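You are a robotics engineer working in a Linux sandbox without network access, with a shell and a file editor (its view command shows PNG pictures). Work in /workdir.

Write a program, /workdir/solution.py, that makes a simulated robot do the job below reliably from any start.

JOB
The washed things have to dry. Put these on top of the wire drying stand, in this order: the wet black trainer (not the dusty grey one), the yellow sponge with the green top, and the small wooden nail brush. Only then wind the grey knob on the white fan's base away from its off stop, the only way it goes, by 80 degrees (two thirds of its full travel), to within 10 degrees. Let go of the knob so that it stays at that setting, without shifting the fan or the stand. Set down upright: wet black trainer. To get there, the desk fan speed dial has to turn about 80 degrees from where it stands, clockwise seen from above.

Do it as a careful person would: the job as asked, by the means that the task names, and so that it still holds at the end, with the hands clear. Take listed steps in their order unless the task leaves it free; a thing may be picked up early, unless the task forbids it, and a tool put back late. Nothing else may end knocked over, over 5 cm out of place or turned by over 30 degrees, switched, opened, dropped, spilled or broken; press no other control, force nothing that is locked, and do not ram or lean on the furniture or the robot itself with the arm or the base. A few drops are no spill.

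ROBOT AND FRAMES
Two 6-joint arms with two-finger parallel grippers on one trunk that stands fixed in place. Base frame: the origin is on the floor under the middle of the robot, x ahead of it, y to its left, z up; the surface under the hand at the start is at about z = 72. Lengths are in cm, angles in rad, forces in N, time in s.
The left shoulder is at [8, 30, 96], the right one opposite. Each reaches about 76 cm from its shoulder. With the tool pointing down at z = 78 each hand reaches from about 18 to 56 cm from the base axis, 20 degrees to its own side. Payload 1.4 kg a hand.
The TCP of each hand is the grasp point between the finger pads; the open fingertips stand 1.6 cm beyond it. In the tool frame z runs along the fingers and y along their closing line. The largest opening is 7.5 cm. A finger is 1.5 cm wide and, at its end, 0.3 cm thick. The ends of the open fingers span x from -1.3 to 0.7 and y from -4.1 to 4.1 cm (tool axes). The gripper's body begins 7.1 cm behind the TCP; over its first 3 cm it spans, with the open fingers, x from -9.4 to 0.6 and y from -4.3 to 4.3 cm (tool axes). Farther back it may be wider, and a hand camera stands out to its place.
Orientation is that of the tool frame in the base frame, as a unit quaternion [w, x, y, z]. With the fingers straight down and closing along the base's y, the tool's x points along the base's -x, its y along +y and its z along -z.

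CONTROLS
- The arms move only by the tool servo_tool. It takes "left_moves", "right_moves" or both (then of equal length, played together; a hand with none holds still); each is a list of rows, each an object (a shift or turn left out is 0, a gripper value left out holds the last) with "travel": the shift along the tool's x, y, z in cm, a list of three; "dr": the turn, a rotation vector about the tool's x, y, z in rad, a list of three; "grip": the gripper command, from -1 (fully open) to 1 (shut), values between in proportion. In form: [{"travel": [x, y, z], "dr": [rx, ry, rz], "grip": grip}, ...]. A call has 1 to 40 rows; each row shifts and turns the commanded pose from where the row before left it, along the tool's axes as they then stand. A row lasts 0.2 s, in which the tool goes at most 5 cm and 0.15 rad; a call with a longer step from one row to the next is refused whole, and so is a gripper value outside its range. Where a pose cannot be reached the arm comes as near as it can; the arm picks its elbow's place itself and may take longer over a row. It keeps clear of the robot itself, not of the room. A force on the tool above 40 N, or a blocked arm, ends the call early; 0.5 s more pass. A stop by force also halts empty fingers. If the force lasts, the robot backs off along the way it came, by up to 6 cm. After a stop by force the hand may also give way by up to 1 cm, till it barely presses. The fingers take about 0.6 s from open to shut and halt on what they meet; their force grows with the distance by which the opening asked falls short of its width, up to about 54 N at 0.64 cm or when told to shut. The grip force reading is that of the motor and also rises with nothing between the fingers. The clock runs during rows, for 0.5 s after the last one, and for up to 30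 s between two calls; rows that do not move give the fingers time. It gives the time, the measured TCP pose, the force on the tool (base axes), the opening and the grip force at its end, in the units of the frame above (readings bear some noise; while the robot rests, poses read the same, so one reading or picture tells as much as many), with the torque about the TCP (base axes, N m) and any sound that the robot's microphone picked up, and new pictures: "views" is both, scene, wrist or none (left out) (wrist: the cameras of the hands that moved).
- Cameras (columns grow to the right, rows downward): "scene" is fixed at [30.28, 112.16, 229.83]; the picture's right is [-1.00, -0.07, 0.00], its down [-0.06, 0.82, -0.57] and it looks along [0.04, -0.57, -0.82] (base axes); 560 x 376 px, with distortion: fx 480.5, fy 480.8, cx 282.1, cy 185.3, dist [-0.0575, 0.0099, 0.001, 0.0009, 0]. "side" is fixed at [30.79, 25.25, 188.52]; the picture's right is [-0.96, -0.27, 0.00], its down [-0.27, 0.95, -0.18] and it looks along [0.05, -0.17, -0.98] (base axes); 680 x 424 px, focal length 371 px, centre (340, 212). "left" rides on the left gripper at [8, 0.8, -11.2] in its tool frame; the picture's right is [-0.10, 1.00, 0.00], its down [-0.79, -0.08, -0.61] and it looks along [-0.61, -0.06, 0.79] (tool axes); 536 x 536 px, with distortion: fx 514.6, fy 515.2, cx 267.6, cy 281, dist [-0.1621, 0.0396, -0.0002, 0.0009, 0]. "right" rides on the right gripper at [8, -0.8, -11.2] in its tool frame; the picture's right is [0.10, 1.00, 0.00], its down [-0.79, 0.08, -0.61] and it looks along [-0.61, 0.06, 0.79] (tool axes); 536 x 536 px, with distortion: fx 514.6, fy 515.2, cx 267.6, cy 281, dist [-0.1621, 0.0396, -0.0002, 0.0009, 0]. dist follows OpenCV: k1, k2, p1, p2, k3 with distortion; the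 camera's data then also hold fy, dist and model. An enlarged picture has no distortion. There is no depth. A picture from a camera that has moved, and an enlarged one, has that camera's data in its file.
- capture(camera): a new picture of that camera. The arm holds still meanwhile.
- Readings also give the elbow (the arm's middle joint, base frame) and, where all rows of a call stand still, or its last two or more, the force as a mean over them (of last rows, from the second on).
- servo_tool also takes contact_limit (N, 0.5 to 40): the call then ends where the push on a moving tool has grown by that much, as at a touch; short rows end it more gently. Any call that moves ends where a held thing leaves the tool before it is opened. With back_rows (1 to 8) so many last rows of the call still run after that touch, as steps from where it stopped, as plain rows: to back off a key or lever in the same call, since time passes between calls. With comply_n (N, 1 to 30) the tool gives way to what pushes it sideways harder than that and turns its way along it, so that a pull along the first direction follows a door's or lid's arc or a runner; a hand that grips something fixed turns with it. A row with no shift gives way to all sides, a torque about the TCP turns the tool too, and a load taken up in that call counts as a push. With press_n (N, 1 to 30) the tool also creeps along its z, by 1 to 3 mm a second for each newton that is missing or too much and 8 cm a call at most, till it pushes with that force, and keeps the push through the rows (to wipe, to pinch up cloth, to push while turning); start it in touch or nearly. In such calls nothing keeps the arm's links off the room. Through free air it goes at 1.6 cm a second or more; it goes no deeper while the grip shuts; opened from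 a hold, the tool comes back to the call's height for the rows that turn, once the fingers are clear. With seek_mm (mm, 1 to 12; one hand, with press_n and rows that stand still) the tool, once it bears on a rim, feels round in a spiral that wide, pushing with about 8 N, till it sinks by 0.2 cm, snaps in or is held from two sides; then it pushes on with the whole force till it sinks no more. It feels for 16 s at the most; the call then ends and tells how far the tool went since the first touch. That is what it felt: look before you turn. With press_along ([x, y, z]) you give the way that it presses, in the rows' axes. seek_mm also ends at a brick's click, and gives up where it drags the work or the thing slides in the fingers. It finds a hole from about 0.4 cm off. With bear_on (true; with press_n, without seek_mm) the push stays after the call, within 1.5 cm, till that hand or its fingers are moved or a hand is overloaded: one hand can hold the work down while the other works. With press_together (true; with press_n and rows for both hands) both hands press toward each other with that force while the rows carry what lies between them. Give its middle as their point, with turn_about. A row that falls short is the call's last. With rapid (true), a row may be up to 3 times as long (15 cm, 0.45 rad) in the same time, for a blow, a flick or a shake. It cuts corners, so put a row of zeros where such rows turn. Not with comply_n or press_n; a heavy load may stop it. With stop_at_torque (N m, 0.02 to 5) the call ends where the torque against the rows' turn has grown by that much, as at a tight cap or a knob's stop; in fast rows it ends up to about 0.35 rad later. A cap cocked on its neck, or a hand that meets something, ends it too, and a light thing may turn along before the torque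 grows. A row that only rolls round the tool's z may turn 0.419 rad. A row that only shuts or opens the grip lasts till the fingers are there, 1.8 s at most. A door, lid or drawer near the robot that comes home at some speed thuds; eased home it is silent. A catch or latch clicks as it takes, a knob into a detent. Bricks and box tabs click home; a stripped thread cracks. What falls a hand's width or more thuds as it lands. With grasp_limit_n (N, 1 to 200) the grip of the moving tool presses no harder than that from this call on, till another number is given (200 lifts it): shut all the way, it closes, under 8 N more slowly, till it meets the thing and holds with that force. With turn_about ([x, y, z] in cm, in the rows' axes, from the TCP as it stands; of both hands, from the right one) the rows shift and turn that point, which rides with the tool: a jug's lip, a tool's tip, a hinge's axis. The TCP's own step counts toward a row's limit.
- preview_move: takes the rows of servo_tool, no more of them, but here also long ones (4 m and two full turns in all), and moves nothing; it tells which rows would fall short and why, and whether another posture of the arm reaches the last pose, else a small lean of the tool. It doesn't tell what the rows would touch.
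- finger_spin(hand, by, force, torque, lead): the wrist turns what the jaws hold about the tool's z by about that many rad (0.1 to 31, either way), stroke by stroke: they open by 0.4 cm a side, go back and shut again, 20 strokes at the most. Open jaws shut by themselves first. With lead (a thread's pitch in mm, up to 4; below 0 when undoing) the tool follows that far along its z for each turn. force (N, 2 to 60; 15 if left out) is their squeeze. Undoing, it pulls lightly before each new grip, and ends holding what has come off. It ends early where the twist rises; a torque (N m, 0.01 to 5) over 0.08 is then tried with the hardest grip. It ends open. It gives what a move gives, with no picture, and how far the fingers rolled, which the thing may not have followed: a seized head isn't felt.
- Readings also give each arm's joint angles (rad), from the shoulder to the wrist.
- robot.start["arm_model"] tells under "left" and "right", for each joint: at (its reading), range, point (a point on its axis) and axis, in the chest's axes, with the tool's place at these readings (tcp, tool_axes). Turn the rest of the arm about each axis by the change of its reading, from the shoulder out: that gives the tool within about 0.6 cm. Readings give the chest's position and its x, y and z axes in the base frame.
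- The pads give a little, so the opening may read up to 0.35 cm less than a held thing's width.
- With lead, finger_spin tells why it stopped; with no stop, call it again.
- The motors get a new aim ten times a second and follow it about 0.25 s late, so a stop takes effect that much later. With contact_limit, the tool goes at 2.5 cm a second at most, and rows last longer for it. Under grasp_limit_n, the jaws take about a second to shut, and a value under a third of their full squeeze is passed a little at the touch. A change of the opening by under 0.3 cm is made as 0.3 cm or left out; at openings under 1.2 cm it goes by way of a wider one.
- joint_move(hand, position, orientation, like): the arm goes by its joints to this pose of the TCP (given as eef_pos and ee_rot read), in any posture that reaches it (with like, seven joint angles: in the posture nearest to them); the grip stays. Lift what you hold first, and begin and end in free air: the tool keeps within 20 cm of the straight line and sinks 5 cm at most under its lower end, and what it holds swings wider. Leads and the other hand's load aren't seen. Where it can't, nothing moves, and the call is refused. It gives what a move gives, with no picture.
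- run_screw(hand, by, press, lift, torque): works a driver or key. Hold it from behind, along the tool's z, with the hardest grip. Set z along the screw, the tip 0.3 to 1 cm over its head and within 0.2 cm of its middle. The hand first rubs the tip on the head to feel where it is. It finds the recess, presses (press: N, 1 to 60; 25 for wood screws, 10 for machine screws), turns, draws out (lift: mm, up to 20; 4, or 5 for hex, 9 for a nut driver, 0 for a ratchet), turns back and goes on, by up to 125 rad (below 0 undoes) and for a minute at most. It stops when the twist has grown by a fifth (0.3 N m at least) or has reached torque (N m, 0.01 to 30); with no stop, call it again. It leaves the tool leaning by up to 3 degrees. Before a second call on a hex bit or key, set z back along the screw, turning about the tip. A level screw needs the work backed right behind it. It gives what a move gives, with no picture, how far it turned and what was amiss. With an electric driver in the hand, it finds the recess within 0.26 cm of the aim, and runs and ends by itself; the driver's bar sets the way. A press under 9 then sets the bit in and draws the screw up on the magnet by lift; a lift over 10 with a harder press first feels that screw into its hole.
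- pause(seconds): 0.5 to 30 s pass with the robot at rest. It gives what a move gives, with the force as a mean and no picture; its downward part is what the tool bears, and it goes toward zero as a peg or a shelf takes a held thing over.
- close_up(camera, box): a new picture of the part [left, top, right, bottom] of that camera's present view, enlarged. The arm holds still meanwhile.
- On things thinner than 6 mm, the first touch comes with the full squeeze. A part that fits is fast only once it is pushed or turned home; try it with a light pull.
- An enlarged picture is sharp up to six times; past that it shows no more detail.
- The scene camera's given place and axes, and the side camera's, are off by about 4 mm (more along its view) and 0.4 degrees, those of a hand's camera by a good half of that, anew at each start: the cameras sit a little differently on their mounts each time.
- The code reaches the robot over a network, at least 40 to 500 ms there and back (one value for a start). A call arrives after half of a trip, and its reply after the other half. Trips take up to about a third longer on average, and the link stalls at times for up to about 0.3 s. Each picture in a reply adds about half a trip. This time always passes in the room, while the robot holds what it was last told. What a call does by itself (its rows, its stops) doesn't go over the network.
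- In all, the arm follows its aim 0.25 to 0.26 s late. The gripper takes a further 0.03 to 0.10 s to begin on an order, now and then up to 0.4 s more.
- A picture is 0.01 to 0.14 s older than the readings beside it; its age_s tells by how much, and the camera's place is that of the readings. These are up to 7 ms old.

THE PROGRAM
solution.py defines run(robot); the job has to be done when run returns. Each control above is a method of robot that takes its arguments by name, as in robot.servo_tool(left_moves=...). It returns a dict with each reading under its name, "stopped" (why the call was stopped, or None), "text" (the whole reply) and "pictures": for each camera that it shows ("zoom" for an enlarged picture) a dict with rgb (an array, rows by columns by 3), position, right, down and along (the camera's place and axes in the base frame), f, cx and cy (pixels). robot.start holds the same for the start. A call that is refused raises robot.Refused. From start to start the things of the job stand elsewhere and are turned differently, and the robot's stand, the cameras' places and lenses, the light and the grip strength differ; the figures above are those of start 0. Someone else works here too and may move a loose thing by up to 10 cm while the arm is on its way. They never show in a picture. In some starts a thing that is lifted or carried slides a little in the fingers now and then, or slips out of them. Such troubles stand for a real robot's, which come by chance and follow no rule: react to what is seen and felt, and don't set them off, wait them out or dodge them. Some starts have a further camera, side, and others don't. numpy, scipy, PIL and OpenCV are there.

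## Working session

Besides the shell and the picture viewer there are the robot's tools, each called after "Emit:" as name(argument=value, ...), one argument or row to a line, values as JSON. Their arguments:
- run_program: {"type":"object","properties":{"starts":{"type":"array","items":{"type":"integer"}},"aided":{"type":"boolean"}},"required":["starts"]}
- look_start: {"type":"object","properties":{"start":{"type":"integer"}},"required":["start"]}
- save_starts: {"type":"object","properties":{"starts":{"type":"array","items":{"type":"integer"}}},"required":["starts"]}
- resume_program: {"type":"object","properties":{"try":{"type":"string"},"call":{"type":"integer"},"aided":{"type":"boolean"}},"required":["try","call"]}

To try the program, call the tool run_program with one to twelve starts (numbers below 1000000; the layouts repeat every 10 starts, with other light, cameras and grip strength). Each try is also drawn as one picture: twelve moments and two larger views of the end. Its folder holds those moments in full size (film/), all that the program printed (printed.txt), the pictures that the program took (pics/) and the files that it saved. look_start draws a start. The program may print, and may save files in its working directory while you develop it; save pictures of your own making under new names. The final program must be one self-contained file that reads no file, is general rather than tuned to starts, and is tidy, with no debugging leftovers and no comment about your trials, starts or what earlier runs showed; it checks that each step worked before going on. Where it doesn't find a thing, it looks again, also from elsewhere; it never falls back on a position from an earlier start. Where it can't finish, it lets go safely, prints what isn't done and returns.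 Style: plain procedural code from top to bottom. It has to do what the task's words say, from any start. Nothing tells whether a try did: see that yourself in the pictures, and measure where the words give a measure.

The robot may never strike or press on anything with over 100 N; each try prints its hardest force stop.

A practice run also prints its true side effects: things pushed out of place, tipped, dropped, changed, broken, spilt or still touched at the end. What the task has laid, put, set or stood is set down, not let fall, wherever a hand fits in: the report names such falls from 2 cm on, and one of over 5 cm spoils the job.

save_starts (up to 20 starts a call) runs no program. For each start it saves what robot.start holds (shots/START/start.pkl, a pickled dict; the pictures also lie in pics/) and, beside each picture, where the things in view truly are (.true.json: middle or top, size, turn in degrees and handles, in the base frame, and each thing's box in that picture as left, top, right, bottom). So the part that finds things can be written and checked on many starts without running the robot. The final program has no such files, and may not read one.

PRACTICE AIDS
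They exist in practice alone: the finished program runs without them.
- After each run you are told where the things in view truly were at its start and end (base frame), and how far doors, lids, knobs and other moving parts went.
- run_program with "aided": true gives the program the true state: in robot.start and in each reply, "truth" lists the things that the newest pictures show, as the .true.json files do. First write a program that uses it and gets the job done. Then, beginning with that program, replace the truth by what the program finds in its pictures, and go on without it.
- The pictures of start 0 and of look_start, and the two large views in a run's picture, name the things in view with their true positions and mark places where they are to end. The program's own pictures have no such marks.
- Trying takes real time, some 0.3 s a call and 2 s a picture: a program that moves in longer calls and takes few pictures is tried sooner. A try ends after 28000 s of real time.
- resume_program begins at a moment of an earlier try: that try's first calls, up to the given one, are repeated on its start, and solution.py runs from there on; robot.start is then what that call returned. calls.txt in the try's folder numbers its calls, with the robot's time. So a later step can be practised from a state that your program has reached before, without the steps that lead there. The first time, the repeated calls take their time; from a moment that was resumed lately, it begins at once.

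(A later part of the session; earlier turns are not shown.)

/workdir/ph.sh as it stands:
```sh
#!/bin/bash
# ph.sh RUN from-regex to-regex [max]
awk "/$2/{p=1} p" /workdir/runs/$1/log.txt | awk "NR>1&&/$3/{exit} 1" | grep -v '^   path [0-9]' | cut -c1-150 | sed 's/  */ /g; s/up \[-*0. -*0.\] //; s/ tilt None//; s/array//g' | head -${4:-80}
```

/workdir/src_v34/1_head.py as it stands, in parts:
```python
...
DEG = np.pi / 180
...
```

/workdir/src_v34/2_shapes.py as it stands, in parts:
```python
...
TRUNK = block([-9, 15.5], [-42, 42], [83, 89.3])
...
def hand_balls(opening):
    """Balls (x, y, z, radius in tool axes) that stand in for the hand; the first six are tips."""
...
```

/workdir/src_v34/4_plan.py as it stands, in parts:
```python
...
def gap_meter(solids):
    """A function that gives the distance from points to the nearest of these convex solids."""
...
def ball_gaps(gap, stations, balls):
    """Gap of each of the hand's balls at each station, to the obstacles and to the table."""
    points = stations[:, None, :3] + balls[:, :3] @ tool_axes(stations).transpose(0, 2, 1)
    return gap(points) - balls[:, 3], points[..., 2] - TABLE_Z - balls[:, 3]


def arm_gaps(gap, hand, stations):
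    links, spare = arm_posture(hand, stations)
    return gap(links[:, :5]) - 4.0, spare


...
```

```bash
cd /workdir && ./ph.sh 048_start139 'RIGHTING' '^ *38[0-9]' 60 | cut -c1-120; echo; ./ph.sh 047_start137 'PRESS' 'search' 12
```

```text
== plan sponge RIGHTING ('right', '29.2 -12.1 74.9 -24.5 -18.0 28.0', '-9.3', '->', '39.0 -30.0 79.2 -100.0 0.0 -60.0', 
 310.0 r n1 grip -1.00 21.4 -33.1 100.0 -10.0 -0.5 14.9 w 7.51 F [2 1 1] 
 314.9 r n17 27.3 -8.7 83.2 -23.9 -17.7 27.0 w 7.51 F [-2 -5 0] 
 fit sponge #20 q 0.87 moved 1.1 err [ 0.4 -0. 4. 2.7]
 317.4 r n4 30.0 -9.6 81.2 -22.3 -16.8 28.4 w 7.51 F [-1 0 2] 
 318.8 r n2 30.2 -10.5 80.4 -22.0 -18.2 28.1 w 7.51 F [-1 0 2] 
 fit sponge #21 q 0.89 moved 0.1 err [ 0.4 -0.1 4. 1.8]
 320.6 r n1 grip -1.00 30.2 -10.5 80.4 -21.9 -18.2 28.1 w 7.51 F [-1 0 1] 
 322.7 r n6 30.1 -10.9 79.1 -22.4 -18.3 28.0 w 7.51 F [-1 1 2] 
 fit sponge #22 q 0.87 moved 0.2 err [0.3 0.1 4. 1.6]
 fit open fingers #22 q 0.23 up [ 19. -25.] moved 0.3 
 centre off -0.02
 aside 0.01
 326.6 r n5 29.9 -11.3 77.9 -22.4 -18.3 28.0 w 7.51 F [0 1 1] 
 327.7 r n4 29.9 -11.3 77.9 -22.4 -18.4 27.9 w 7.51 F [0 1 0] 
 target 29.6 -12.0 75.5 -22.5 -18.0 28.0
 328.8 r n1 grip -1.00 29.9 -11.3 77.9 -22.4 -18.4 27.9 w 7.51 F [1 0 1] 
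 330.9 r n6 30.1 -10.6 81.3 -22.1 -20.1 27.4 w 7.51 F [ 0 0 -3] 
 336.4 r n1 grip 1.00 30.2 -10.5 81.5 -22.3 -19.5 27.7 w 0.0 F [ 1 2 -1] 
 337.9 r n1 grip -1.00 30.2 -10.5 81.5 -22.4 -19.5 27.7 w 7.51 F [ 1 1 -1] 
 340.4 r n8 28.4 -8.1 85.7 -22.4 -19.1 28.5 w 7.51 F [ 0 -3 -1] 
 344.4 r n12 20.9 -32.9 99.7 -10.3 0.9 14.9 w 7.51 F [-1 0 -2] 
 search sponge #24 q 0.69 (([ 31.4, -13.4, 75.2]), ([ 0., 0., -1.])) err [-0.1 -0.3 3.2 0.6]
 fit sponge #26 q 0.75 moved 0.2 err [ 0. -0.3 3.2 1.2]
== plan sponge RIGHTING ('right', '29.1 -12.3 74.3 -23.0 0.0 14.0', '-10.9', '->', '39.0 -30.0 79.2 -100.0 0.0 -74.0', '
 355.4 r n1 grip -1.00 20.9 -32.9 99.7 -10.3 0.9 15.0 w 7.51 F [-1 2 -1] 
 359.1 r n11 27.6 -11.9 83.1 -22.5 0.2 13.4 w 7.51 F [-3 -4 1] 
 fit sponge #27 q 0.91 moved 0.7 err [ 0.1 -0.1 3.9 1.6]
 361.5 r n3 29.1 -11.8 81.0 -22.6 0.5 14.3 w 7.51 F [-2 -1 2] 
 362.6 r n1 29.3 -12.1 80.3 -23.1 -0.0 14.1 w 7.51 F [0 1 2] 
 fit sponge #28 q 0.91 moved 0.1 err [ 0.2 -0.2 3.9 1.2]
 364.4 r n1 grip -1.00 29.3 -12.2 80.3 -23.1 -0.0 14.1 w 7.51 F [-1 0 1] 
 366.6 r n6 29.4 -12.2 78.8 -23.0 0.2 14.3 w 7.51 F [0 3 3] 
 fit sponge #29 q 0.91 moved 0.1 err [ 0.2 -0.2 3.8 1.1]
 fit open fingers #29 q 0.26 up [13. -5.] moved 0.3 
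 centre off -0.03
 aside 0.07
 truth wet trainer [53.0, 13.2, 90.3] -160.0 0 
 truth sponge [31.9, -12.9, 73.7] 
 truth wire drying stand [52.3, 5.2, 78.4] 90.0 0 
 371.1 r n5 30.5 -11.7 76.8 -23.2 2.0 16.4 w 7.51 F [0 0 1] STOP stopped in row 5 (right hand): the force on the tool ch
 target 29.3 -12.3 75.0 -23.1 0.0 14.0
 372.2 r n1 grip -1.00 30.5 -11.7 76.8 -23.2 2.0 16.4 w 7.51 F [-1 0 0] 
 truth sponge [32.0, -12.9, 73.6] 
 374.3 r n6 30.2 -12.1 80.7 -23.2 1.3 16.0 w 7.51 F [ 0 -1 -3] 
 379.8 r n1 grip 1.00 30.2 -12.0 80.9 -23.2 1.4 15.8 w 0.0 F [ 0 1 -2] 

 284.9 l n20 PRESS 59.4 40.1 75.7 -81.9 73.7 40.5 w 3.39 F [-2 -2 5] 
 truth nail brush [61.7, 37.5, 74.7] -78.0 17 
 287.4 l n8 PRESS 59.7 40.1 75.8 -82.9 75.2 39.9 w 3.39 F [-3 -2 7] 
 truth nail brush [67.0, 37.9, 73.8] -87.0 177 
 288.8 l n1 grip -0.28 59.9 40.1 76.7 -85.7 77.5 37.6 w 4.76 F [-2 -2 1] 
 truth nail brush [67.0, 37.9, 73.7] -87.0 180 
 290.6 l n6 55.8 39.9 76.5 -87.6 76.4 35.1 w 4.76 F [ 3 -1 -3] 
 291.4 l n1 grip -0.28 55.8 39.9 76.5 -87.6 76.4 35.1 w 4.76 F [ 3 0 -1] 
 294.0 l n10 50.6 43.4 77.0 -78.3 73.0 44.4 w 4.8 F [ 2 -2 -4] 
 299.1 l n19 20.8 33.2 99.8 9.2 0.5 15.0 w 4.8 F [ 2 -2 -1] 
```

```bash
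cd /workdir && cat > t33.py <<'EOF'
exec(open('dv.py').read())
np.set_printoptions(suppress=True,precision=1)
g=gap_meter([TRUNK])
for s in ([29.9,-11.3,77.9,-22.4,-18.3,28],[29.6,-12,75.5,-22.5,-18,28],[29.2,-12.1,74.9,-24.5,-18,28],[29.6,-12.1,74.3,-23.9,0,21],[30.8,-11.5,74.9,-23.6,-18,35]):
    s=np.array(s)*[1,1,1,DEG,DEG,DEG]; a,b=arm_gaps(g,'right',s[None]); print(ball_gaps(g,s[None],hand_balls(7.5))[0][0,-5:],a,b)
EOF
python3 t33.py; grep -n -B1 -A3 "^ *\(425\|483\)\." runs/048_start139/log.txt | head -0; ./ph.sh 048_start139 '^ *39[0-9]' '^ *49[0-9]' 100 | grep -E "plan|n[45] |target|fit sponge|truth" | cut -c1-120; ls runs/048_start139; grep -n "327.7\|326.6" runs/048_start139/calls.txt
```

```text
[10.7  8.9  7.3  5.   2. ] [[13.1  8.8  9.4 11.3 14.7]] [12.5]
[10.4  8.5  7.   4.7  1.7] [[12.8  8.5  9.1  9.3 13.1]] [12.6]
[10.2  8.4  6.9  4.5  1.6] [[12.6  8.3  9.   8.7 12.6]] [12.5]
[10.4  8.5  7.1  4.8  1.9] [[13.3  8.4  7.5  9.6 13.8]] [10.7]
[10.2  7.9  6.9  4.9  2.3] [[12.1  7.9  8.4  8.2 12.1]] [10.9]
 fit sponge #34 q 0.90 moved 0.8 err [ 0.2 -0. 3.8 1.8]
 402.2 r n4 29.4 -11.6 80.7 -22.9 -0.1 21.4 w 7.51 F [-2 -2 1] 
 fit sponge #35 q 0.90 moved 0.2 err [ 0.2 -0.1 3.8 0.6]
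 fit sponge #36 q 0.91 moved 0.1 err [ 0.1 -0. 3.8 0.8]
 fit sponge #37 q 0.91 moved 0.2 err [ 0.2 -0.1 3.7 1. ]
 415.4 r n5 29.8 -12.0 78.0 -23.6 -0.2 20.9 w 7.51 F [0 1 1] 
 416.6 r n4 29.8 -12.0 78.0 -23.6 -0.2 20.9 w 7.51 F [0 1 2] 
 target 29.8 -12.0 74.9 -23.7 0.0 21.0
== plan sponge RIGHTING ('right', '30.8 -11.5 74.9 -23.6 -18.0 35.0', '-8.7', '->', '39.0 -30.0 79.2 -100.0 0.0 -53.0', 
 fit sponge #39 q 0.91 moved 1.3 err [0.5 0.1 4.2 2.6]
 452.6 r n4 29.0 -8.1 82.6 -22.5 -17.1 35.0 w 7.51 F [0 0 0] 
 453.8 r n4 29.1 -8.1 82.6 -22.4 -17.0 35.0 w 7.51 F [-1 0 2] 
 fit sponge #40 q 0.91 moved 0.2 err [0.4 0.1 4.2 1.1]
 fit sponge #41 q 0.91 moved 0.1 err [0.5 0. 4.1 1.7]
 fit sponge #42 q 0.91 moved 0.2 err [0.5 0. 4.1 1.6]
 fit sponge #43 q 0.91 moved 0.2 err [ 0.5 -0. 4.1 2. ]
 fit sponge #44 q 0.91 moved 0.1 err [0.5 0.1 4.1 1.5]
 fit sponge #45 q 0.92 moved 0.1 err [0.4 0.1 4.2 1.7]
 473.7 r n5 29.1 -8.2 82.5 -22.5 -17.2 35.1 w 7.51 F [0 0 1] 
 target 30.1 -11.7 75.9 -23.2 -18.0 35.0
calls.txt
film
film.png
fits.jpg
log.txt
pics
printed.txt
rec.pkl
solution.py
117:117 326.6 s servo_tool
118:118 327.7 s servo_tool
```

```bash
cd /workdir && ls && wc -l src/*.py && cat build.sh && cat src/1_head.py src/2_shapes.py
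```

```text
base.py
brush.pkl
build.sh
calib0.py
calib1.py
dv.py
exp.py
fit_trainer.py
kn.sh
lg.sh
mc.py
mc2.py
mc3.py
mc4.py
o1.txt
o2.txt
ov.py
ph.sh
pics
runs
sheet.py
shots
sl.py
sm.sh
solution.py
src
src_v14
src_v20
src_v23
src_v31
src_v32
src_v33
src_v34
start0
sub.py
sw.py
t1.py
t10.py
t11.py
t12.py
t13.py
t14.py
t15.py
t16.py
t17.py
t18.py
t19.py
t2.py
t20.py
t21.py
t22.py
t23.py
t24.py
t25.py
t26.py
t27.py
t28.py
t3.py
t30.py
t31.py
t32.py
t33.py
t4.py
t5.py
t6.py
t7.py
t8.py
t9.py
tg.py
tones.pkl
trainer_fit.pkl
v
x_cling.py
x_idle.py
x_knob.py
x_lat.py
x_noside.py
x_res.py
x_roll.py
x_slip.py
x_sponge.py
x_t.py
  126 src/1_head.py
  143 src/2_shapes.py
  312 src/3_vision.py
  314 src/4_plan.py
  186 src/5_motion.py
  318 src/6_job.py
   72 src/dev.py
 1471 total
#!/bin/bash
# build.sh dev [extra.py] | final
cd /workdir
if [ "$1" = final ]; then cat src/[1-9]_*.py | grep -v '#DEV' > solution.py
else cat src/[1-9]_*.py $2 src/dev.py > solution.py; fi
python3 -c "import ast;ast.parse(open('solution.py').read())" && wc -l solution.py
"""Put the wet trainer, the sponge and the nail brush on the drying stand, then set the fan's knob.

Lengths are in cm and angles in rad. Things are found by fitting simple solid models to the
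pictures: roughly with the fixed cameras, then finely with the camera of the hand that is to
take them. A thing's "place" is a 4 x 4 matrix. A hand's pose is a "station": x, y, z, heading,
sideways roll and forward lean of the fingers.
"""
from itertools import product
from types import SimpleNamespace

import cv2
import numpy as np
from scipy.optimize import minimize
from scipy.spatial import ConvexHull
from scipy.spatial.transform import Rotation

DEG = np.pi / 180
UP = np.array([0.0, 0.0, 1.0])
TABLE_Z = 72.0
STAND_Z = TABLE_Z + 12.8
OPEN, KNOB_OPENING = 7.5, 5.4
THINGS = ["trainer", "sponge", "brush"]
SHOULDERS = {"left": np.array([6.0, 30.0, 96.0]), "right": np.array([6.0, -30.0, 96.0])}
PARKED = {"left": np.array([21, 33, 100, 10 * DEG, 0, 15 * DEG]),
          "right": np.array([21, -33, 100, -10 * DEG, 0, 15 * DEG])}


class Unfinished(Exception):
    """The job cannot be carried on."""


# ---------------------------------------------------------------- geometry

def unit(angle):
    return np.stack([np.cos(angle), np.sin(angle), 0 * angle], -1)


def wrap(angle, period=2 * np.pi):
    return (angle + period / 2) % period - period / 2


def dot(a, b):
    return (a * b).sum(-1)


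def turn(vector):
    return cv2.Rodrigues(np.asarray(vector, float))[0]


def bearing(vector):
    return np.arctan2(vector[..., 1], vector[..., 0])


def place_at(position, axes):
    place = np.eye(4)
    place[:3, :3], place[:3, 3] = axes, position
    return place


def apply(place, points):
    return np.asarray(points) @ place[:3, :3].T + place[:3, 3]


def nudged(place, shift, spin, pivot):
    """The place turned by a rotation vector about the pivot, and shifted."""
    axes = turn(spin)
    return place_at(pivot + shift - axes @ pivot, axes) @ place


def tool_axes(stations):
    angles = np.asarray(stations)[..., 3:] * [1, 1, -1] + [0, 0, np.pi]
    return Rotation.from_euler("ZXY", angles).as_matrix()


def tool_place(station):
    return place_at(station[:3], tool_axes(station))


def station_of(place):
    heading, roll, pitch = Rotation.from_matrix(place[:3, :3]).as_euler("ZXY")
    return np.array([*place[:3, 3], heading, roll, wrap(np.pi - pitch)])


def raised(stations, height):
    return stations + np.array([0, 0, height, 0, 0, 0])


def backed(grip, height):
    """Above a grip in the plane of the fingers, and drawn back so that their camera sees it."""
    heading, roll, lean = grip[3:]
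    back = 1.6 * max(0, height - LOW) * np.tan(lean)
    shift = turn(UP * heading) @ [-back, -height * np.sin(roll), height * np.cos(roll)]
    return grip + [*shift, 0, 0, 0]


def is_upright(place):
    return place[2, 2] > 0.8


def is_upside_down(place):
    return place[2, 2] < -0.8


def distance(a, b):
    """How far apart two stations are; a turn counts by what it does 25 cm away."""
    return max(np.linalg.norm((b - a)[:3]), 25 * np.linalg.norm((b - a)[3:]))


def route(stations, step):
    """Stations along the straight legs between the given ones, about step cm apart."""
    path = [stations[0]]
    for a, b in zip(stations, stations[1:]):
        path.extend(np.linspace(a, b, int(distance(a, b) / step) + 2)[1:])


def climb(score, steps, trials):
    """Maximise score, starting from zero with these step sizes; return the argument and value."""
    ways = np.diag(np.array(steps, float))[np.flatnonzero(steps)]
    start = np.zeros(len(ways))
    best = minimize(lambda x: -score(x @ ways), start, method="Nelder-Mead",
                    options={"initial_simplex": np.vstack([start, np.eye(len(ways))]),
                             "maxfev": trials, "xatol": 0.02, "fatol": np.inf})
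    return best.x @ ways, -best.fun


# ---------------------------------------------------------------- models
# A model is a list of convex parts, each with a colour. Its origin is the middle of its foot.

def block(xs, ys, zs):
    return np.array(list(product(xs, ys, zs)), float)


def rounded(length, width, radius, zs):
    corners = block([radius - length / 2, length / 2 - radius],
                    [radius - width / 2, width / 2 - radius], zs)
    rim = radius * unit(np.arange(12) * 30 * DEG)
    points = (corners[:, None] + rim).reshape(-1, 3)
    return points[ConvexHull(points).vertices]


def lathe(centre, axis, *sections):
    """A solid of revolution about the x (0) or z (2) axis, from (offset, radius) sections."""
    circle = np.roll(unit(np.arange(16) * 22.5 * DEG), axis + 1, 1)
    return np.vstack([centre + np.eye(3)[axis] * at + radius * circle for at, radius in sections])


def trainer_model():
    # From heel to toe: x, the sole's two edges, the upper's height and its two edges.
    ribs = [(-11.4, -0.9, 0.5, 8.6, -0.3, 0.1), (-10.0, -2.9, 3.0, 8.5, -2.0, 1.6),
            (-7.0, -3.5, 3.5, 7.8, -2.7, 2.6), (-3.5, -3.4, 3.3, 8.0, -2.4, 2.0),
            (-0.5, -3.6, 3.2, 8.8, -2.3, 2.1), (3.0, -4.6, 4.4, 7.1, -1.7, 1.9),
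            (6.0, -4.5, 4.7, 5.5, -2.5, 3.1), (9.5, -3.5, 4.2, 5.2, -1.4, 2.5),
            (12.0, -1.9, 3.0, 3.9, -1.0, 2.4), (13.2, 0.2, 1.2, 3.0, -0.3, 0.8)]
    sole, upper = [], []
    for x, right, left, height, top_right, top_left in ribs:
        spring = np.interp(x, [6, 13], [0, 1.1])
        sole.append(block([x], [right, left], [spring, spring + 2]))
        upper.append(np.vstack([block([x], [right, left], [spring + 2]),
                                block([x], [top_right, top_left], [height])]))
    spans = [(0, 3), (2, 5), (4, 10)]
    opening = rounded(8.6, 4.4, 2.1, [7.9, 8.0]) + [-5.8, 0, 0]
    return ([("white", np.vstack(sole[a:b])) for a, b in spans]
            + [("charcoal", np.vstack(upper[a:b])) for a, b in spans] + [("black", opening)])


def finger_parts(opening):
    """The two fingers, in tool axes."""
    # From tip to root: the span along x, the thickness and z.
    ribs = [((-0.5, 0.7), 0.2, 1.35), ((-2.8, 0.75), 0.65, -1.5), ((-9.4, 0.6), 2.7, -5.3)]
    sections = [block(xs, [opening / 2, opening / 2 + thick], [z]) for xs, thick, z in ribs]
    return [np.vstack(sections[i:i + 2]) * [1, side, 1] for i in (0, 1) for side in (1, -1)]


STAND_HALF = np.array([15.3, 12.8])
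KNOB = np.array([-6.0, 0, 0])  # The fan faces along its own -x; the knob is at the front.
MODELS = {
    "trainer": trainer_model(),
    "sponge": [("yellow", rounded(9, 6, 0.6, [0, 2.4])), ("green", rounded(9, 6, 0.6, [2.4, 3.2]))],
    "brush": [("bristle", rounded(8.4, 2.8, 1.0, [0, 1.5])),
              ("wood", rounded(9.5, 3.6, 1.3, [1.5, 3.3]))],
    "stand": [("wires", block([-15.3, 15.3], [-12.8, 12.8], [12.6]))]
    + [("rod", block([x - 0.25, x + 0.25], [-12.8, 12.8], [12.4, 12.8])) for x in (-15, 15)]
    + [("rod", block([-15.3, 15.3], [y - 0.25, y + 0.25], [12.4, 12.8])) for y in (-12.5, 12.5)],
    "fan": [("casing", lathe([0, 0, 26.5], 0, (2, 5.5), (8, 5.3), (11.5, 4))),
            ("cage", lathe([0, 0, 26.5], 0, (-7.5, 5), (-6, 11), (-3.15, 13.4), (1.5, 8))),
            ("blades", lathe([0, 0, 26.5], 0, (-4.2, 10.5), (-2, 10.5))),
            ("white", lathe([0, 0, 0], 2, (0, 10.2), (1.1, 10.2), (3.6, 3))),
            ("white", lathe(KNOB, 2, (1, 3.3), (3.6, 3.3))),
            ("white", lathe([0.5, 0, 0], 2, (3, 1.7), (13, 1.7))),
            ("spot", lathe(KNOB, 2, (3.6, 1.6), (5.05, 1.5)))],
    "knob": [("grey", lathe([0, 0, 0], 2, (3.6, 1.58), (4.88, 1.45), (5.03, 1.31))),
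             ("grey", np.vstack([block([-1.4, 1.4], [-0.39, 0.39], [5.0, 5.97]),
                                 block([-1.34, 1.34], [-0.33, 0.33], [6.03])])),
             ("pointer", block([0.57, 1.41], [-0.1, 0.1], [6.17, 6.24]))],
}
MODELS["foot"] = MODELS["fan"][3:]
MODELS["profile"] = [("dark", part) for _, part in MODELS["knob"][:2]]
MODELS["fingers"] = [("dark", part) for part in finger_parts(KNOB_OPENING)]
MODELS["open fingers"] = [("dark", part) for part in finger_parts(OPEN)]
MODELS["collar"] = [(colour, part * [1, 1, 1.15]) for colour, part in MODELS["trainer"]
                    if part[:, 0].max() < 0]
MODELS["toe"] = [(colour, part) for colour, part in MODELS["trainer"] if part[:, 0].max() > 13]
CORNERS = {name: np.vstack([part for _, part in model]) for name, model in MODELS.items()}
TOE_CAP = block([4, 12], [-3.3, 3.3], [0.4, 5.2])
PALM = block([-9.4, 0.6], [-6.4, 6.4], [-9.5, -5.3])
TRUNK = block([-9, 15.5], [-42, 42], [83, 89.3])


def middle_of(name, place):
    return apply(place, (CORNERS[name].min(0) + CORNERS[name].max(0)) / 2)


def shifted_by(name, old, new):
    return np.linalg.norm(apply(new, CORNERS[name]) - apply(old, CORNERS[name]), axis=1).max()


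def resting(name, point, heading, roll):
    """The place of a thing that lies on this point, rolled about its long axis."""
    axes = turn(UP * heading) @ turn([roll, 0, 0])
    if not roll:
        return place_at(point, axes)
    corners = CORNERS[name] @ axes.T
    middle = middle_of(name, place_at(0, axes))
    return place_at(point - np.array([*middle[:2], corners[:, 2].min()]), axes)


def stand_margin(world, point):
    """How far inside the edge of the stand's top this point lies, seen from above."""
    return (STAND_HALF - abs(apply(np.linalg.inv(world.places["stand"]), point)[..., :2])).min(-1)


def hand_balls(opening):
    """Balls (x, y, z, radius in tool axes) that stand in for the hand; the first six are tips."""
    finger = [(-0.3, 0.2, 1.1, 0.5), (-0.3, 0.5, -1.0, 0.8), (-2.2, 0.5, -1.3, 0.8),
              (-0.6, 0.9, -3.6, 1.2), (-4.6, 0.9, -3.6, 1.2), (-0.8, 1.2, -6.0, 1.5),
              (-8.0, 1.2, -6.2, 1.5)]
    balls = [(x, side * (opening / 2 + y), z, r) for x, y, z, r in finger for side in (1, -1)]
    balls += [(x, y, -8.8, 2.0) for x in (-7.6, -4.4, -1.2) for y in (-3.2, 0, 3.2)]
    balls += [(-4.4, 0, -12.5, 3.4), (-4.4, 0, -17, 3.8), (1.5, 0, -14.5, 1.0),
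              (4.8, 0, -12.9, 1.0), (8, 0, -11.2, 1.7)]
    return np.array(balls)


def arm_posture(hand, stations):
    """Balls for the arm's links at these stations, and the reach (cm) that it has to spare."""
    upper, fore = 26.39, 25.23
    axes = tool_axes(stations)
    wrist = stations[:, :3] - axes @ [4.44, 0, 16.61]
    swing = bearing(wrist - SHOULDERS[hand])
    out, across = unit(swing), unit(swing + np.pi / 2)
    pitch = np.arctan2(dot(axes[..., 2], out), axes[:, 2, 2]) % (2 * np.pi)
    link = np.sin(pitch)[:, None] * out + np.cos(pitch)[:, None] * UP
    back = np.cross(across, link)
    roll = np.arctan2(dot(axes[..., 0], np.cross(axes[..., 2], back)), dot(axes[..., 0], back))
    shoulder, joint = SHOULDERS[hand] + 2 * out, wrist - 7.41 * link
    ahead, above = dot(joint - shoulder, out), (joint - shoulder)[:, 2]
    span = np.hypot(ahead, above)
    bend = np.arccos(np.clip((span ** 2 - upper ** 2 - fore ** 2) / (2 * upper * fore), -1, 1))
    lift = np.arctan2(ahead, above) - np.arctan2(fore * np.sin(bend), upper + fore * np.cos(bend))
    elbow = shoulder + upper * (np.sin(lift)[:, None] * out + np.cos(lift)[:, None] * UP)
    leeway = np.min([1.536 - abs(pitch - lift - bend - 0.241), 2.06 - abs(roll), 2.81 - bend,
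                     1.536 + lift, 1.4 - abs(np.arcsin(dot(axes[..., 2], across))),
                     2.9 - abs(stations[:, 3])], 0)
    links = [wrist - 6.5 * back, wrist, *np.linspace(joint, elbow, 6),
             *np.linspace(elbow, shoulder, 6)[1:], shoulder - 4 * UP]
    return np.stack(links, 1), np.minimum(upper + fore - span, 15 * leeway)
```

```bash
cd /workdir && cat src/3_vision.py
```

```text
# ---------------------------------------------------------------- seeing

COLOURS = ["table", "white", "charcoal", "black", "yellow", "green", "bristle", "wood", "wires",
           "rod", "casing", "cage", "blades", "spot", "grey", "pointer", "dark"]
KEY_COLOURS = {"trainer": ["charcoal"], "sponge": ["green", "yellow"], "brush": ["wood"],
               "stand": ["wires"], "fan": ["white"], "foot": ["white"], "knob": ["grey"],
               "collar": ["charcoal"], "toe": ["charcoal"], "profile": ["dark"], "fingers": ["dark"], "open fingers": ["dark"]}
KEY_HEIGHTS = {"trainer": 5, "sponge": 3, "brush": 3, "stand": 12.6, "fan": 1.5}
HEADINGS = {"trainer": range(0, 360, 45), "sponge": range(0, 180, 45), "brush": range(0, 180, 45),
            "stand": range(0, 180, 45), "fan": range(-120, 121, 20)}
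RESTING_ROLLS = {"trainer": (0, 100, -100), "sponge": (0, 180, 90, -90), "brush": (0, 180, 90, -90)}
PART_OF = {"foot": "fan", "knob": "fan", "profile": "fan", "fingers": "fan", "collar": "trainer", "toe": "trainer"}
FAINT = ["bristle", "casing", "cage", "blades"]
RANGE = (20, 76), (-48, 62)
VIEW_RADII = {"trainer": 24, "sponge": 14, "brush": 14, "stand": 32, "fan": 32, "foot": 14, "knob": 2.8,
              "collar": 10, "toe": 11}


def project(picture, points):
    """Where points lie in a picture, lens distortion included."""
    offset = points - picture["position"]
    depth = np.maximum(offset @ picture["along"], 1e-3)
    x, y = offset @ picture["right"] / depth, offset @ picture["down"] / depth
    k1, k2, p1, p2, k3 = picture.get("dist", np.zeros(5))
    r2 = np.minimum(x * x + y * y, 1.2)
    gain = 1 + r2 * (k1 + r2 * (k2 + r2 * k3))
    x, y = (x * gain + 2 * p1 * x * y + p2 * (r2 + 2 * x * x),
            y * gain + 2 * p2 * x * y + p1 * (r2 + 2 * y * y))
    return np.stack([picture["cx"] + picture["f"] * x,
                     picture["cy"] + picture.get("fy", picture["f"]) * y], -1)


def fill(view, image, points, value):
    """Paint the outline of a convex solid into an image of this view."""
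    seen = (points - view.position) @ view.lens
    pixels = (16 * seen[:, :2] / np.maximum(seen[:, 2:], 1.0)).astype(np.int32)
    if seen[:, 2].max() > 1:
        cv2.fillConvexPoly(image, cv2.convexHull(pixels), value, shift=4)


def ground(view, height):
    """The point at this height that each pixel of the view looks at."""
    reach = (height - view.position[2]) / np.minimum(view.rays[..., 2:], -1e-3)
    return view.position + view.rays * reach


def within(points, xs, ys):
    x, y = points[..., 0], points[..., 1]
    return (x > xs[0]) & (x < xs[1]) & (y > ys[0]) & (y < ys[1])


def disc(radius):
    return cv2.getStructuringElement(cv2.MORPH_ELLIPSE, (2 * max(1, round(radius)) + 1,) * 2)


def hull_of(mask):
    """The convex hull of a mask, less its specks."""
    hull = cv2.morphologyEx(np.uint8(mask), cv2.MORPH_OPEN, disc(4))
    return cv2.fillConvexPoly(hull, cv2.convexHull(cv2.findNonZero(hull)), 1) if hull.any() else hull


def robot_mask(world, view):
    mask = np.zeros(view.rays.shape[:2], np.uint8)
    for hand in SHOULDERS:
        at, opening = station(world, hand), world.readings[hand + "_grip_width"]
        if np.linalg.norm(at[:3] - view.position) < 15:
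            own = np.zeros_like(mask)
            for part in [PALM, *finger_parts(opening)]:
                fill(view, own, apply(tool_place(at), part), 1)
            mask |= cv2.dilate(own, disc(0.018 * view.focal))
            continue
        balls = hand_balls(opening)
        centres = np.vstack([apply(tool_place(at), balls[:, :3]), arm_posture(hand, at[None])[0][0]])
        radii = np.pad(balls[:, 3] + 1.3, (0, len(centres) - len(balls)), constant_values=5.5)
        for centre, radius in zip(centres, radii):
            if (centre - view.position) @ view.axes[2] > 10:
                fill(view, mask, centre + radius * unit(np.arange(12) * 30 * DEG) @ view.axes, 1)
    if world.held:
        carried = tool_place(station(world, world.held.hand)) @ world.held.in_hand
        fill(view, mask, apply(carried, 1.2 * CORNERS[world.held.name]), 1)
    if ((TRUNK - view.position) @ view.axes[2]).min() > 10:
        fill(view, mask, TRUNK, 1)
    return mask


def things_mask(world, view, names):
    mask = np.zeros(view.valid.shape, np.uint8)
    for name in names:
        if (world.places[name][:3, 3] - view.position) @ view.axes[2] > 5:
            for _, part in MODELS[name]:
                fill(view, mask, apply(world.places[name], part), 1)
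    return cv2.dilate(mask, disc(0.6 * view.scale)) > 0


def grade_colours(world, view, rgb):
    """For each colour, how much each pixel looks like it (-1 to 1), judged against the table."""
    def above(value, limit, width):
        return np.clip((value - limit) / width, -1, 1)

    def every(*grades):
        return np.min(grades, 0)

    logs = np.log(cv2.GaussianBlur(rgb, (0, 0), 0.8) + 6)
    tones = np.dstack([logs[..., 0] - logs[..., 1], logs[..., 2] - logs[..., 1], logs[..., 1]])
    bare = view.valid & within(ground(view, TABLE_Z), (24, 75), (-42, 70))
    bare &= ~things_mask(world, view, world.places.keys() - {"stand"})
    samples = tones[bare if bare.sum() > 200 else view.valid]
    pinkness = samples[:, 0] + samples[:, 1]
    reference = np.median(samples[pinkness >= np.percentile(pinkness, 45)], 0)
    red, blue, light = np.moveaxis(tones - reference, -1, 0)

    pink = red + blue + 0.08 * light
    table = every(above(pink, -0.17, 0.06), above(blue, -0.15, 0.07), above(-red, -0.25, 0.1))
    white = every(above(light, 0.45, 0.2), above(-red, 0.05, 0.05), above(blue, -0.2, 0.08))
    wood = every(above(light, 0.15, 0.2), above(-blue, 0.13, 0.08),
                 above(blue, -0.5, 0.1), above(red + 0.2 * light, -0.15, 0.08))
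    wood = np.maximum(wood, above(rgb[..., 1], 243, 6).clip(-1, 0.7))  # It may be overexposed.
    wood = np.minimum(wood, 0.25 + hull_of(view.valid & (table > 0.5)))  # The room has wood, too.
    sharp = np.log(rgb[..., 1] + 6)
    thin = cv2.morphologyEx(sharp, cv2.MORPH_TOPHAT, disc(0.6 * view.scale))
    mesh = cv2.morphologyEx(thin, cv2.MORPH_CLOSE, disc(1.1 * view.scale))
    mesh = np.log(cv2.morphologyEx(mesh, cv2.MORPH_OPEN, disc(1.1 * view.scale)) + 0.02)
    wires = above(mesh - np.percentile(mesh[view.valid], 35), 0.5, 0.3)
    rough = cv2.GaussianBlur(abs(sharp - cv2.GaussianBlur(sharp, (0, 0), 1.2)), (0, 0), 0.2 * view.scale)
    rough = cv2.dilate(cv2.erode(rough, disc(0.7 * view.scale)), disc(0.3 * view.scale))
    spot = cv2.morphologyEx(light, cv2.MORPH_BLACKHAT, disc(2.3 * view.scale))
    sky = cv2.dilate(above(blue - red, 0.42, 0.1), disc(1.0 * view.scale))
    shade = np.log(rgb.max(-1) + 6)
    view.light = light
    view.tones = tones - reference #DEV
    view.reference = reference #DEV
    return {
        "table": table,
        "white": white,
        "charcoal": every(above(-pink, 0.17, 0.06), above(-light, -0.5, 0.15),
                          above(red, -0.46, 0.06), above(blue, -0.24, 0.06)),
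        "black": above(-light, 1.15, 0.4),
        "yellow": every(above(-blue, 0.3, 0.12), above(-pink, 0.35, 0.12), above(red, -0.4, 0.1)),
        "green": every(above(-red, 0.36, 0.12), above(-blue, 0.12, 0.08)),
        "bristle": np.maximum(0.3 * above(-light, 0.4, 0.25), 0.7 * above(rough, 0.03, 0.02)),
        "wood": wood,
        "wires": wires,
        "rod": wires + 3 * above(thin, 0.3, 0.3) + 2,
        "casing": 0.3 * white,
        "cage": 0.1 * np.maximum(wires, white),
        "blades": 0.1 * np.maximum(wires, white) + 0.4 * (sky + 1),
        "spot": 4 * every(above(spot, 0.42, 0.2), above(light + spot, 0.5, 0.2)) + 3,
        "grey": above(-light, -np.percentile(light[view.valid], [4, 55]).mean(), 0.15),
        "pointer": 0 * light,
        "dark": above(cv2.GaussianBlur(shade, (0, 0), 0.4 * view.scale), shade, 0.2),
    }


def make_view(world, picture, centre, radius, size=220):
    """Re-aim a picture at a ball of this radius, undistorted, with the robot masked out."""
    position = np.array(picture["position"], float)
    distance = np.linalg.norm(centre - position)
    along = (centre - position) / distance
    right = np.cross(picture["down"], along)
    right /= np.linalg.norm(right)
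    axes = np.array([right, np.cross(along, right), along])
    scale, middle = size / 2 / radius, (size - 1) / 2
    focal = scale * distance
    rows, columns = (np.mgrid[:size, :size] - middle) / focal
    view = SimpleNamespace(position=position, axes=axes, scale=scale, focal=focal,
                           lens=axes.T @ [[focal, 0, 0], [0, focal, 0], [middle, middle, 1]],
                           rays=np.dstack([columns, rows, np.ones_like(rows)]) @ axes)
    pixels = project(picture, position + view.rays).astype(np.float32)
    height, width = picture["rgb"].shape[:2]
    view.valid = within(pixels, (1, width - 2), (1, height - 2)) & (robot_mask(world, view) == 0)
    if view.valid.sum() < 500:
        return None
    smooth = cv2.GaussianBlur(picture["rgb"].astype(np.float32), (0, 0), 0.4 * picture["f"] / focal)
    view.rgb = cv2.remap(smooth, pixels, None, cv2.INTER_LINEAR, borderMode=cv2.BORDER_REPLICATE)
    grades = grade_colours(world, view, view.rgb)
    view.grades = np.array([0 * view.light] + [grades[colour] for colour in COLOURS], np.float32)
    return view


def grade_of(view, colours):
    return view.grades[[1 + COLOURS.index(colour) for colour in colours]].max(0)


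def visible(world, view, name, place):
    """The pixels in which neither the robot nor another known thing stands before this one."""
    def stands_before(other):
        if other == "stand":
            return place[2, 3] < STAND_Z - 4
        offset = (world.places[other] - place)[:3, 3]
        return name == "stand" or offset @ (view.position - place[:3, 3]) > 0

    others = world.places.keys() - {PART_OF.get(name, name)}
    return view.valid & ~things_mask(world, view, filter(stands_before, others))


def paint(view, name, place):
    """An image that holds, for each pixel, the colour of the model's part seen there."""
    labels = np.zeros(view.valid.shape, np.uint8)
    from_above = (view.position - place[:3, 3]) @ place[:3, 2] > 0
    for colour, part in MODELS[name][::1 if from_above else -1]:
        fill(view, labels, apply(place, part), 1 + COLOURS.index(colour))
    return labels


def fit(world, views, name, guesses, steps):
    """Move each guessed place until the model covers its colours; return the best and its quality.

    The quality (up to 1) tells how well the thing stands out from what lies around it.
    """
    views = list(filter(None, views))
    if not views:
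        return guesses[0], 0.0
    masks = [visible(world, view, name, guesses[0]) for view in views]
    grades = [(view.grades * mask).ravel() for view, mask in zip(views, masks)]
    pixels = np.arange(masks[0].size)
    steps = np.array(steps, float)

    def changed(guess, change):
        # Shifts go along the thing's own axes or, if all three are free, along those of the view.
        ways = views[0].axes if steps[:3].all() else turn(-UP * bearing(guess[:3, 0]))
        return nudged(guess, change[:3] @ ways, change[3:], middle_of(name, guess))

    def cover(guess, change):
        if (abs(change) > 4 * steps).any():
            return -1e9
        place = changed(guess, change)
        return sum(grade[paint(view, name, place).ravel() * np.intp(len(pixels)) + pixels].sum()
                   for view, grade in zip(views, grades))

    def settle(guess, change, share, trials):
        more, value = climb(lambda x: cover(guess, change + x), share * steps, trials)
        return value, guess, change + more

    found = [(0, guess, np.zeros(6)) for guess in guesses]
    for keep, share, trials in ((None, 1, 35), (3, -0.7, 100), (1, 0.4, 400), (1, -0.3, 400)):
        found = sorted((settle(*start, share, trials) for _, *start in found[:keep]),
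                       key=lambda result: -result[0])
    place = changed(*found[0][1:])
    inner, outer, shown = [], [], 0.0
    for view, mask in zip(views, masks):
        labels = paint(view, name, place)
        body = ~np.isin(labels, [0] + [1 + COLOURS.index(colour) for colour in FAINT])
        ring = (cv2.dilate(np.uint8(body), disc(2 * view.scale)) > 0) & (labels == 0) & mask
        inner.append(np.take_along_axis(view.grades, labels[None], 0)[0][body & mask])
        outer.append((grade_of(view, ["table"]) - grade_of(view, KEY_COLOURS[name]))[ring] / 2)
        shown = max(shown, len(inner[-1]) / max(1, body.sum()))
    inner, outer = np.concatenate(inner), np.concatenate(outer)
    if shown < 0.25 or len(outer) < 50:
        return place, 0.0
    return place, (inner.clip(-1, 1).mean() + outer.mean()) / 2


def fit_near(world, name, place, pictures, steps):
    """Fit a thing close to a given place."""
    views = [make_view(world, picture, middle_of(name, place), VIEW_RADII[name])
             for picture in pictures if picture]
    return fit(world, views, name, [place], steps)


def hunches(world, view, name, height, count):
    """The likeliest points for the thing's middle, at this height, within the arms' range."""
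    points = ground(view, height)
    taken = things_mask(world, view, world.handled - {name})
    grade = grade_of(view, KEY_COLOURS[name]) * (view.valid & ~taken)
    width = 0.17 * np.ptp(CORNERS[name][:, 1]) * view.scale
    around = (grade_of(view, ["table"]) - grade) * view.valid
    heat = cv2.GaussianBlur(grade, (0, 0), width) + 0.4 * cv2.GaussianBlur(around, (0, 0), 3 * width)
    heat[~(view.valid & within(points, *RANGE))] = -9
    for _ in range(count):
        peak = np.unravel_index(heat.argmax(), heat.shape)
        if heat[peak] > 0:
            yield points[peak]
        heat[np.linalg.norm(points - points[peak], axis=-1) < 0.45 * VIEW_RADII[name]] = -9


def fit_any_way(world, pictures, name, point):
    """Fit a thing that rests on about this point; once handled, it may also have fallen over.

    A place far from where it was last known to be is less likely, which lowers the quality.
    """
    centre = point + UP * (KEY_HEIGHTS[name] + 14 * (name == "fan"))
    views = [make_view(world, picture, centre, VIEW_RADII[name]) for picture in pictures]
    rolls = RESTING_ROLLS[name] if name in world.handled else [0]
    guesses = [resting(name, point, heading * DEG, roll * DEG)
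               for heading in HEADINGS[name] for roll in rolls]
    place, quality = fit(world, views, name, guesses, [2, 2, 0, 0, 0, 0.3])
    strayed = np.linalg.norm((place - world.places.get(name, place))[:2, 3])
    return place, quality * within(place[:3, 3], *RANGE) - 0.01 * np.clip(strayed - 12, 0, 25)


def search(world, pictures, name):
    """Look for a thing in these pictures, on the table and, once handled, on the stand."""
    wide, points = [], []
    for picture in pictures:
        distance = np.linalg.norm(picture["position"] - [48, 0, TABLE_Z])
        wide.append(make_view(world, picture, picture["position"] + distance * picture["along"],
                              distance * min(0.65, picture["cx"] / picture["f"]), 440))
    for view, support in product(filter(None, wide), (TABLE_Z, STAND_Z)):
        if support == TABLE_Z or name in world.handled:
            for point in hunches(world, view, name, support + KEY_HEIGHTS[name], 4):
                point = np.array([*point[:2], support])
                if (all(np.linalg.norm(point - other) > 4 for other in points)
                        and (support == TABLE_Z or stand_margin(world, point) > -3)):
                    points.append(point)
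    if not points:
        return None, 0.0
    place, quality = max((fit_any_way(world, pictures, name, point) for point in points),
                         key=lambda result: result[1])
    if name == "fan":
        # Its foot is round, so its heading only shows clearly once the foot has been found.
        return fit_any_way(world, pictures, name, place[:3, 3])
    return place, quality
```

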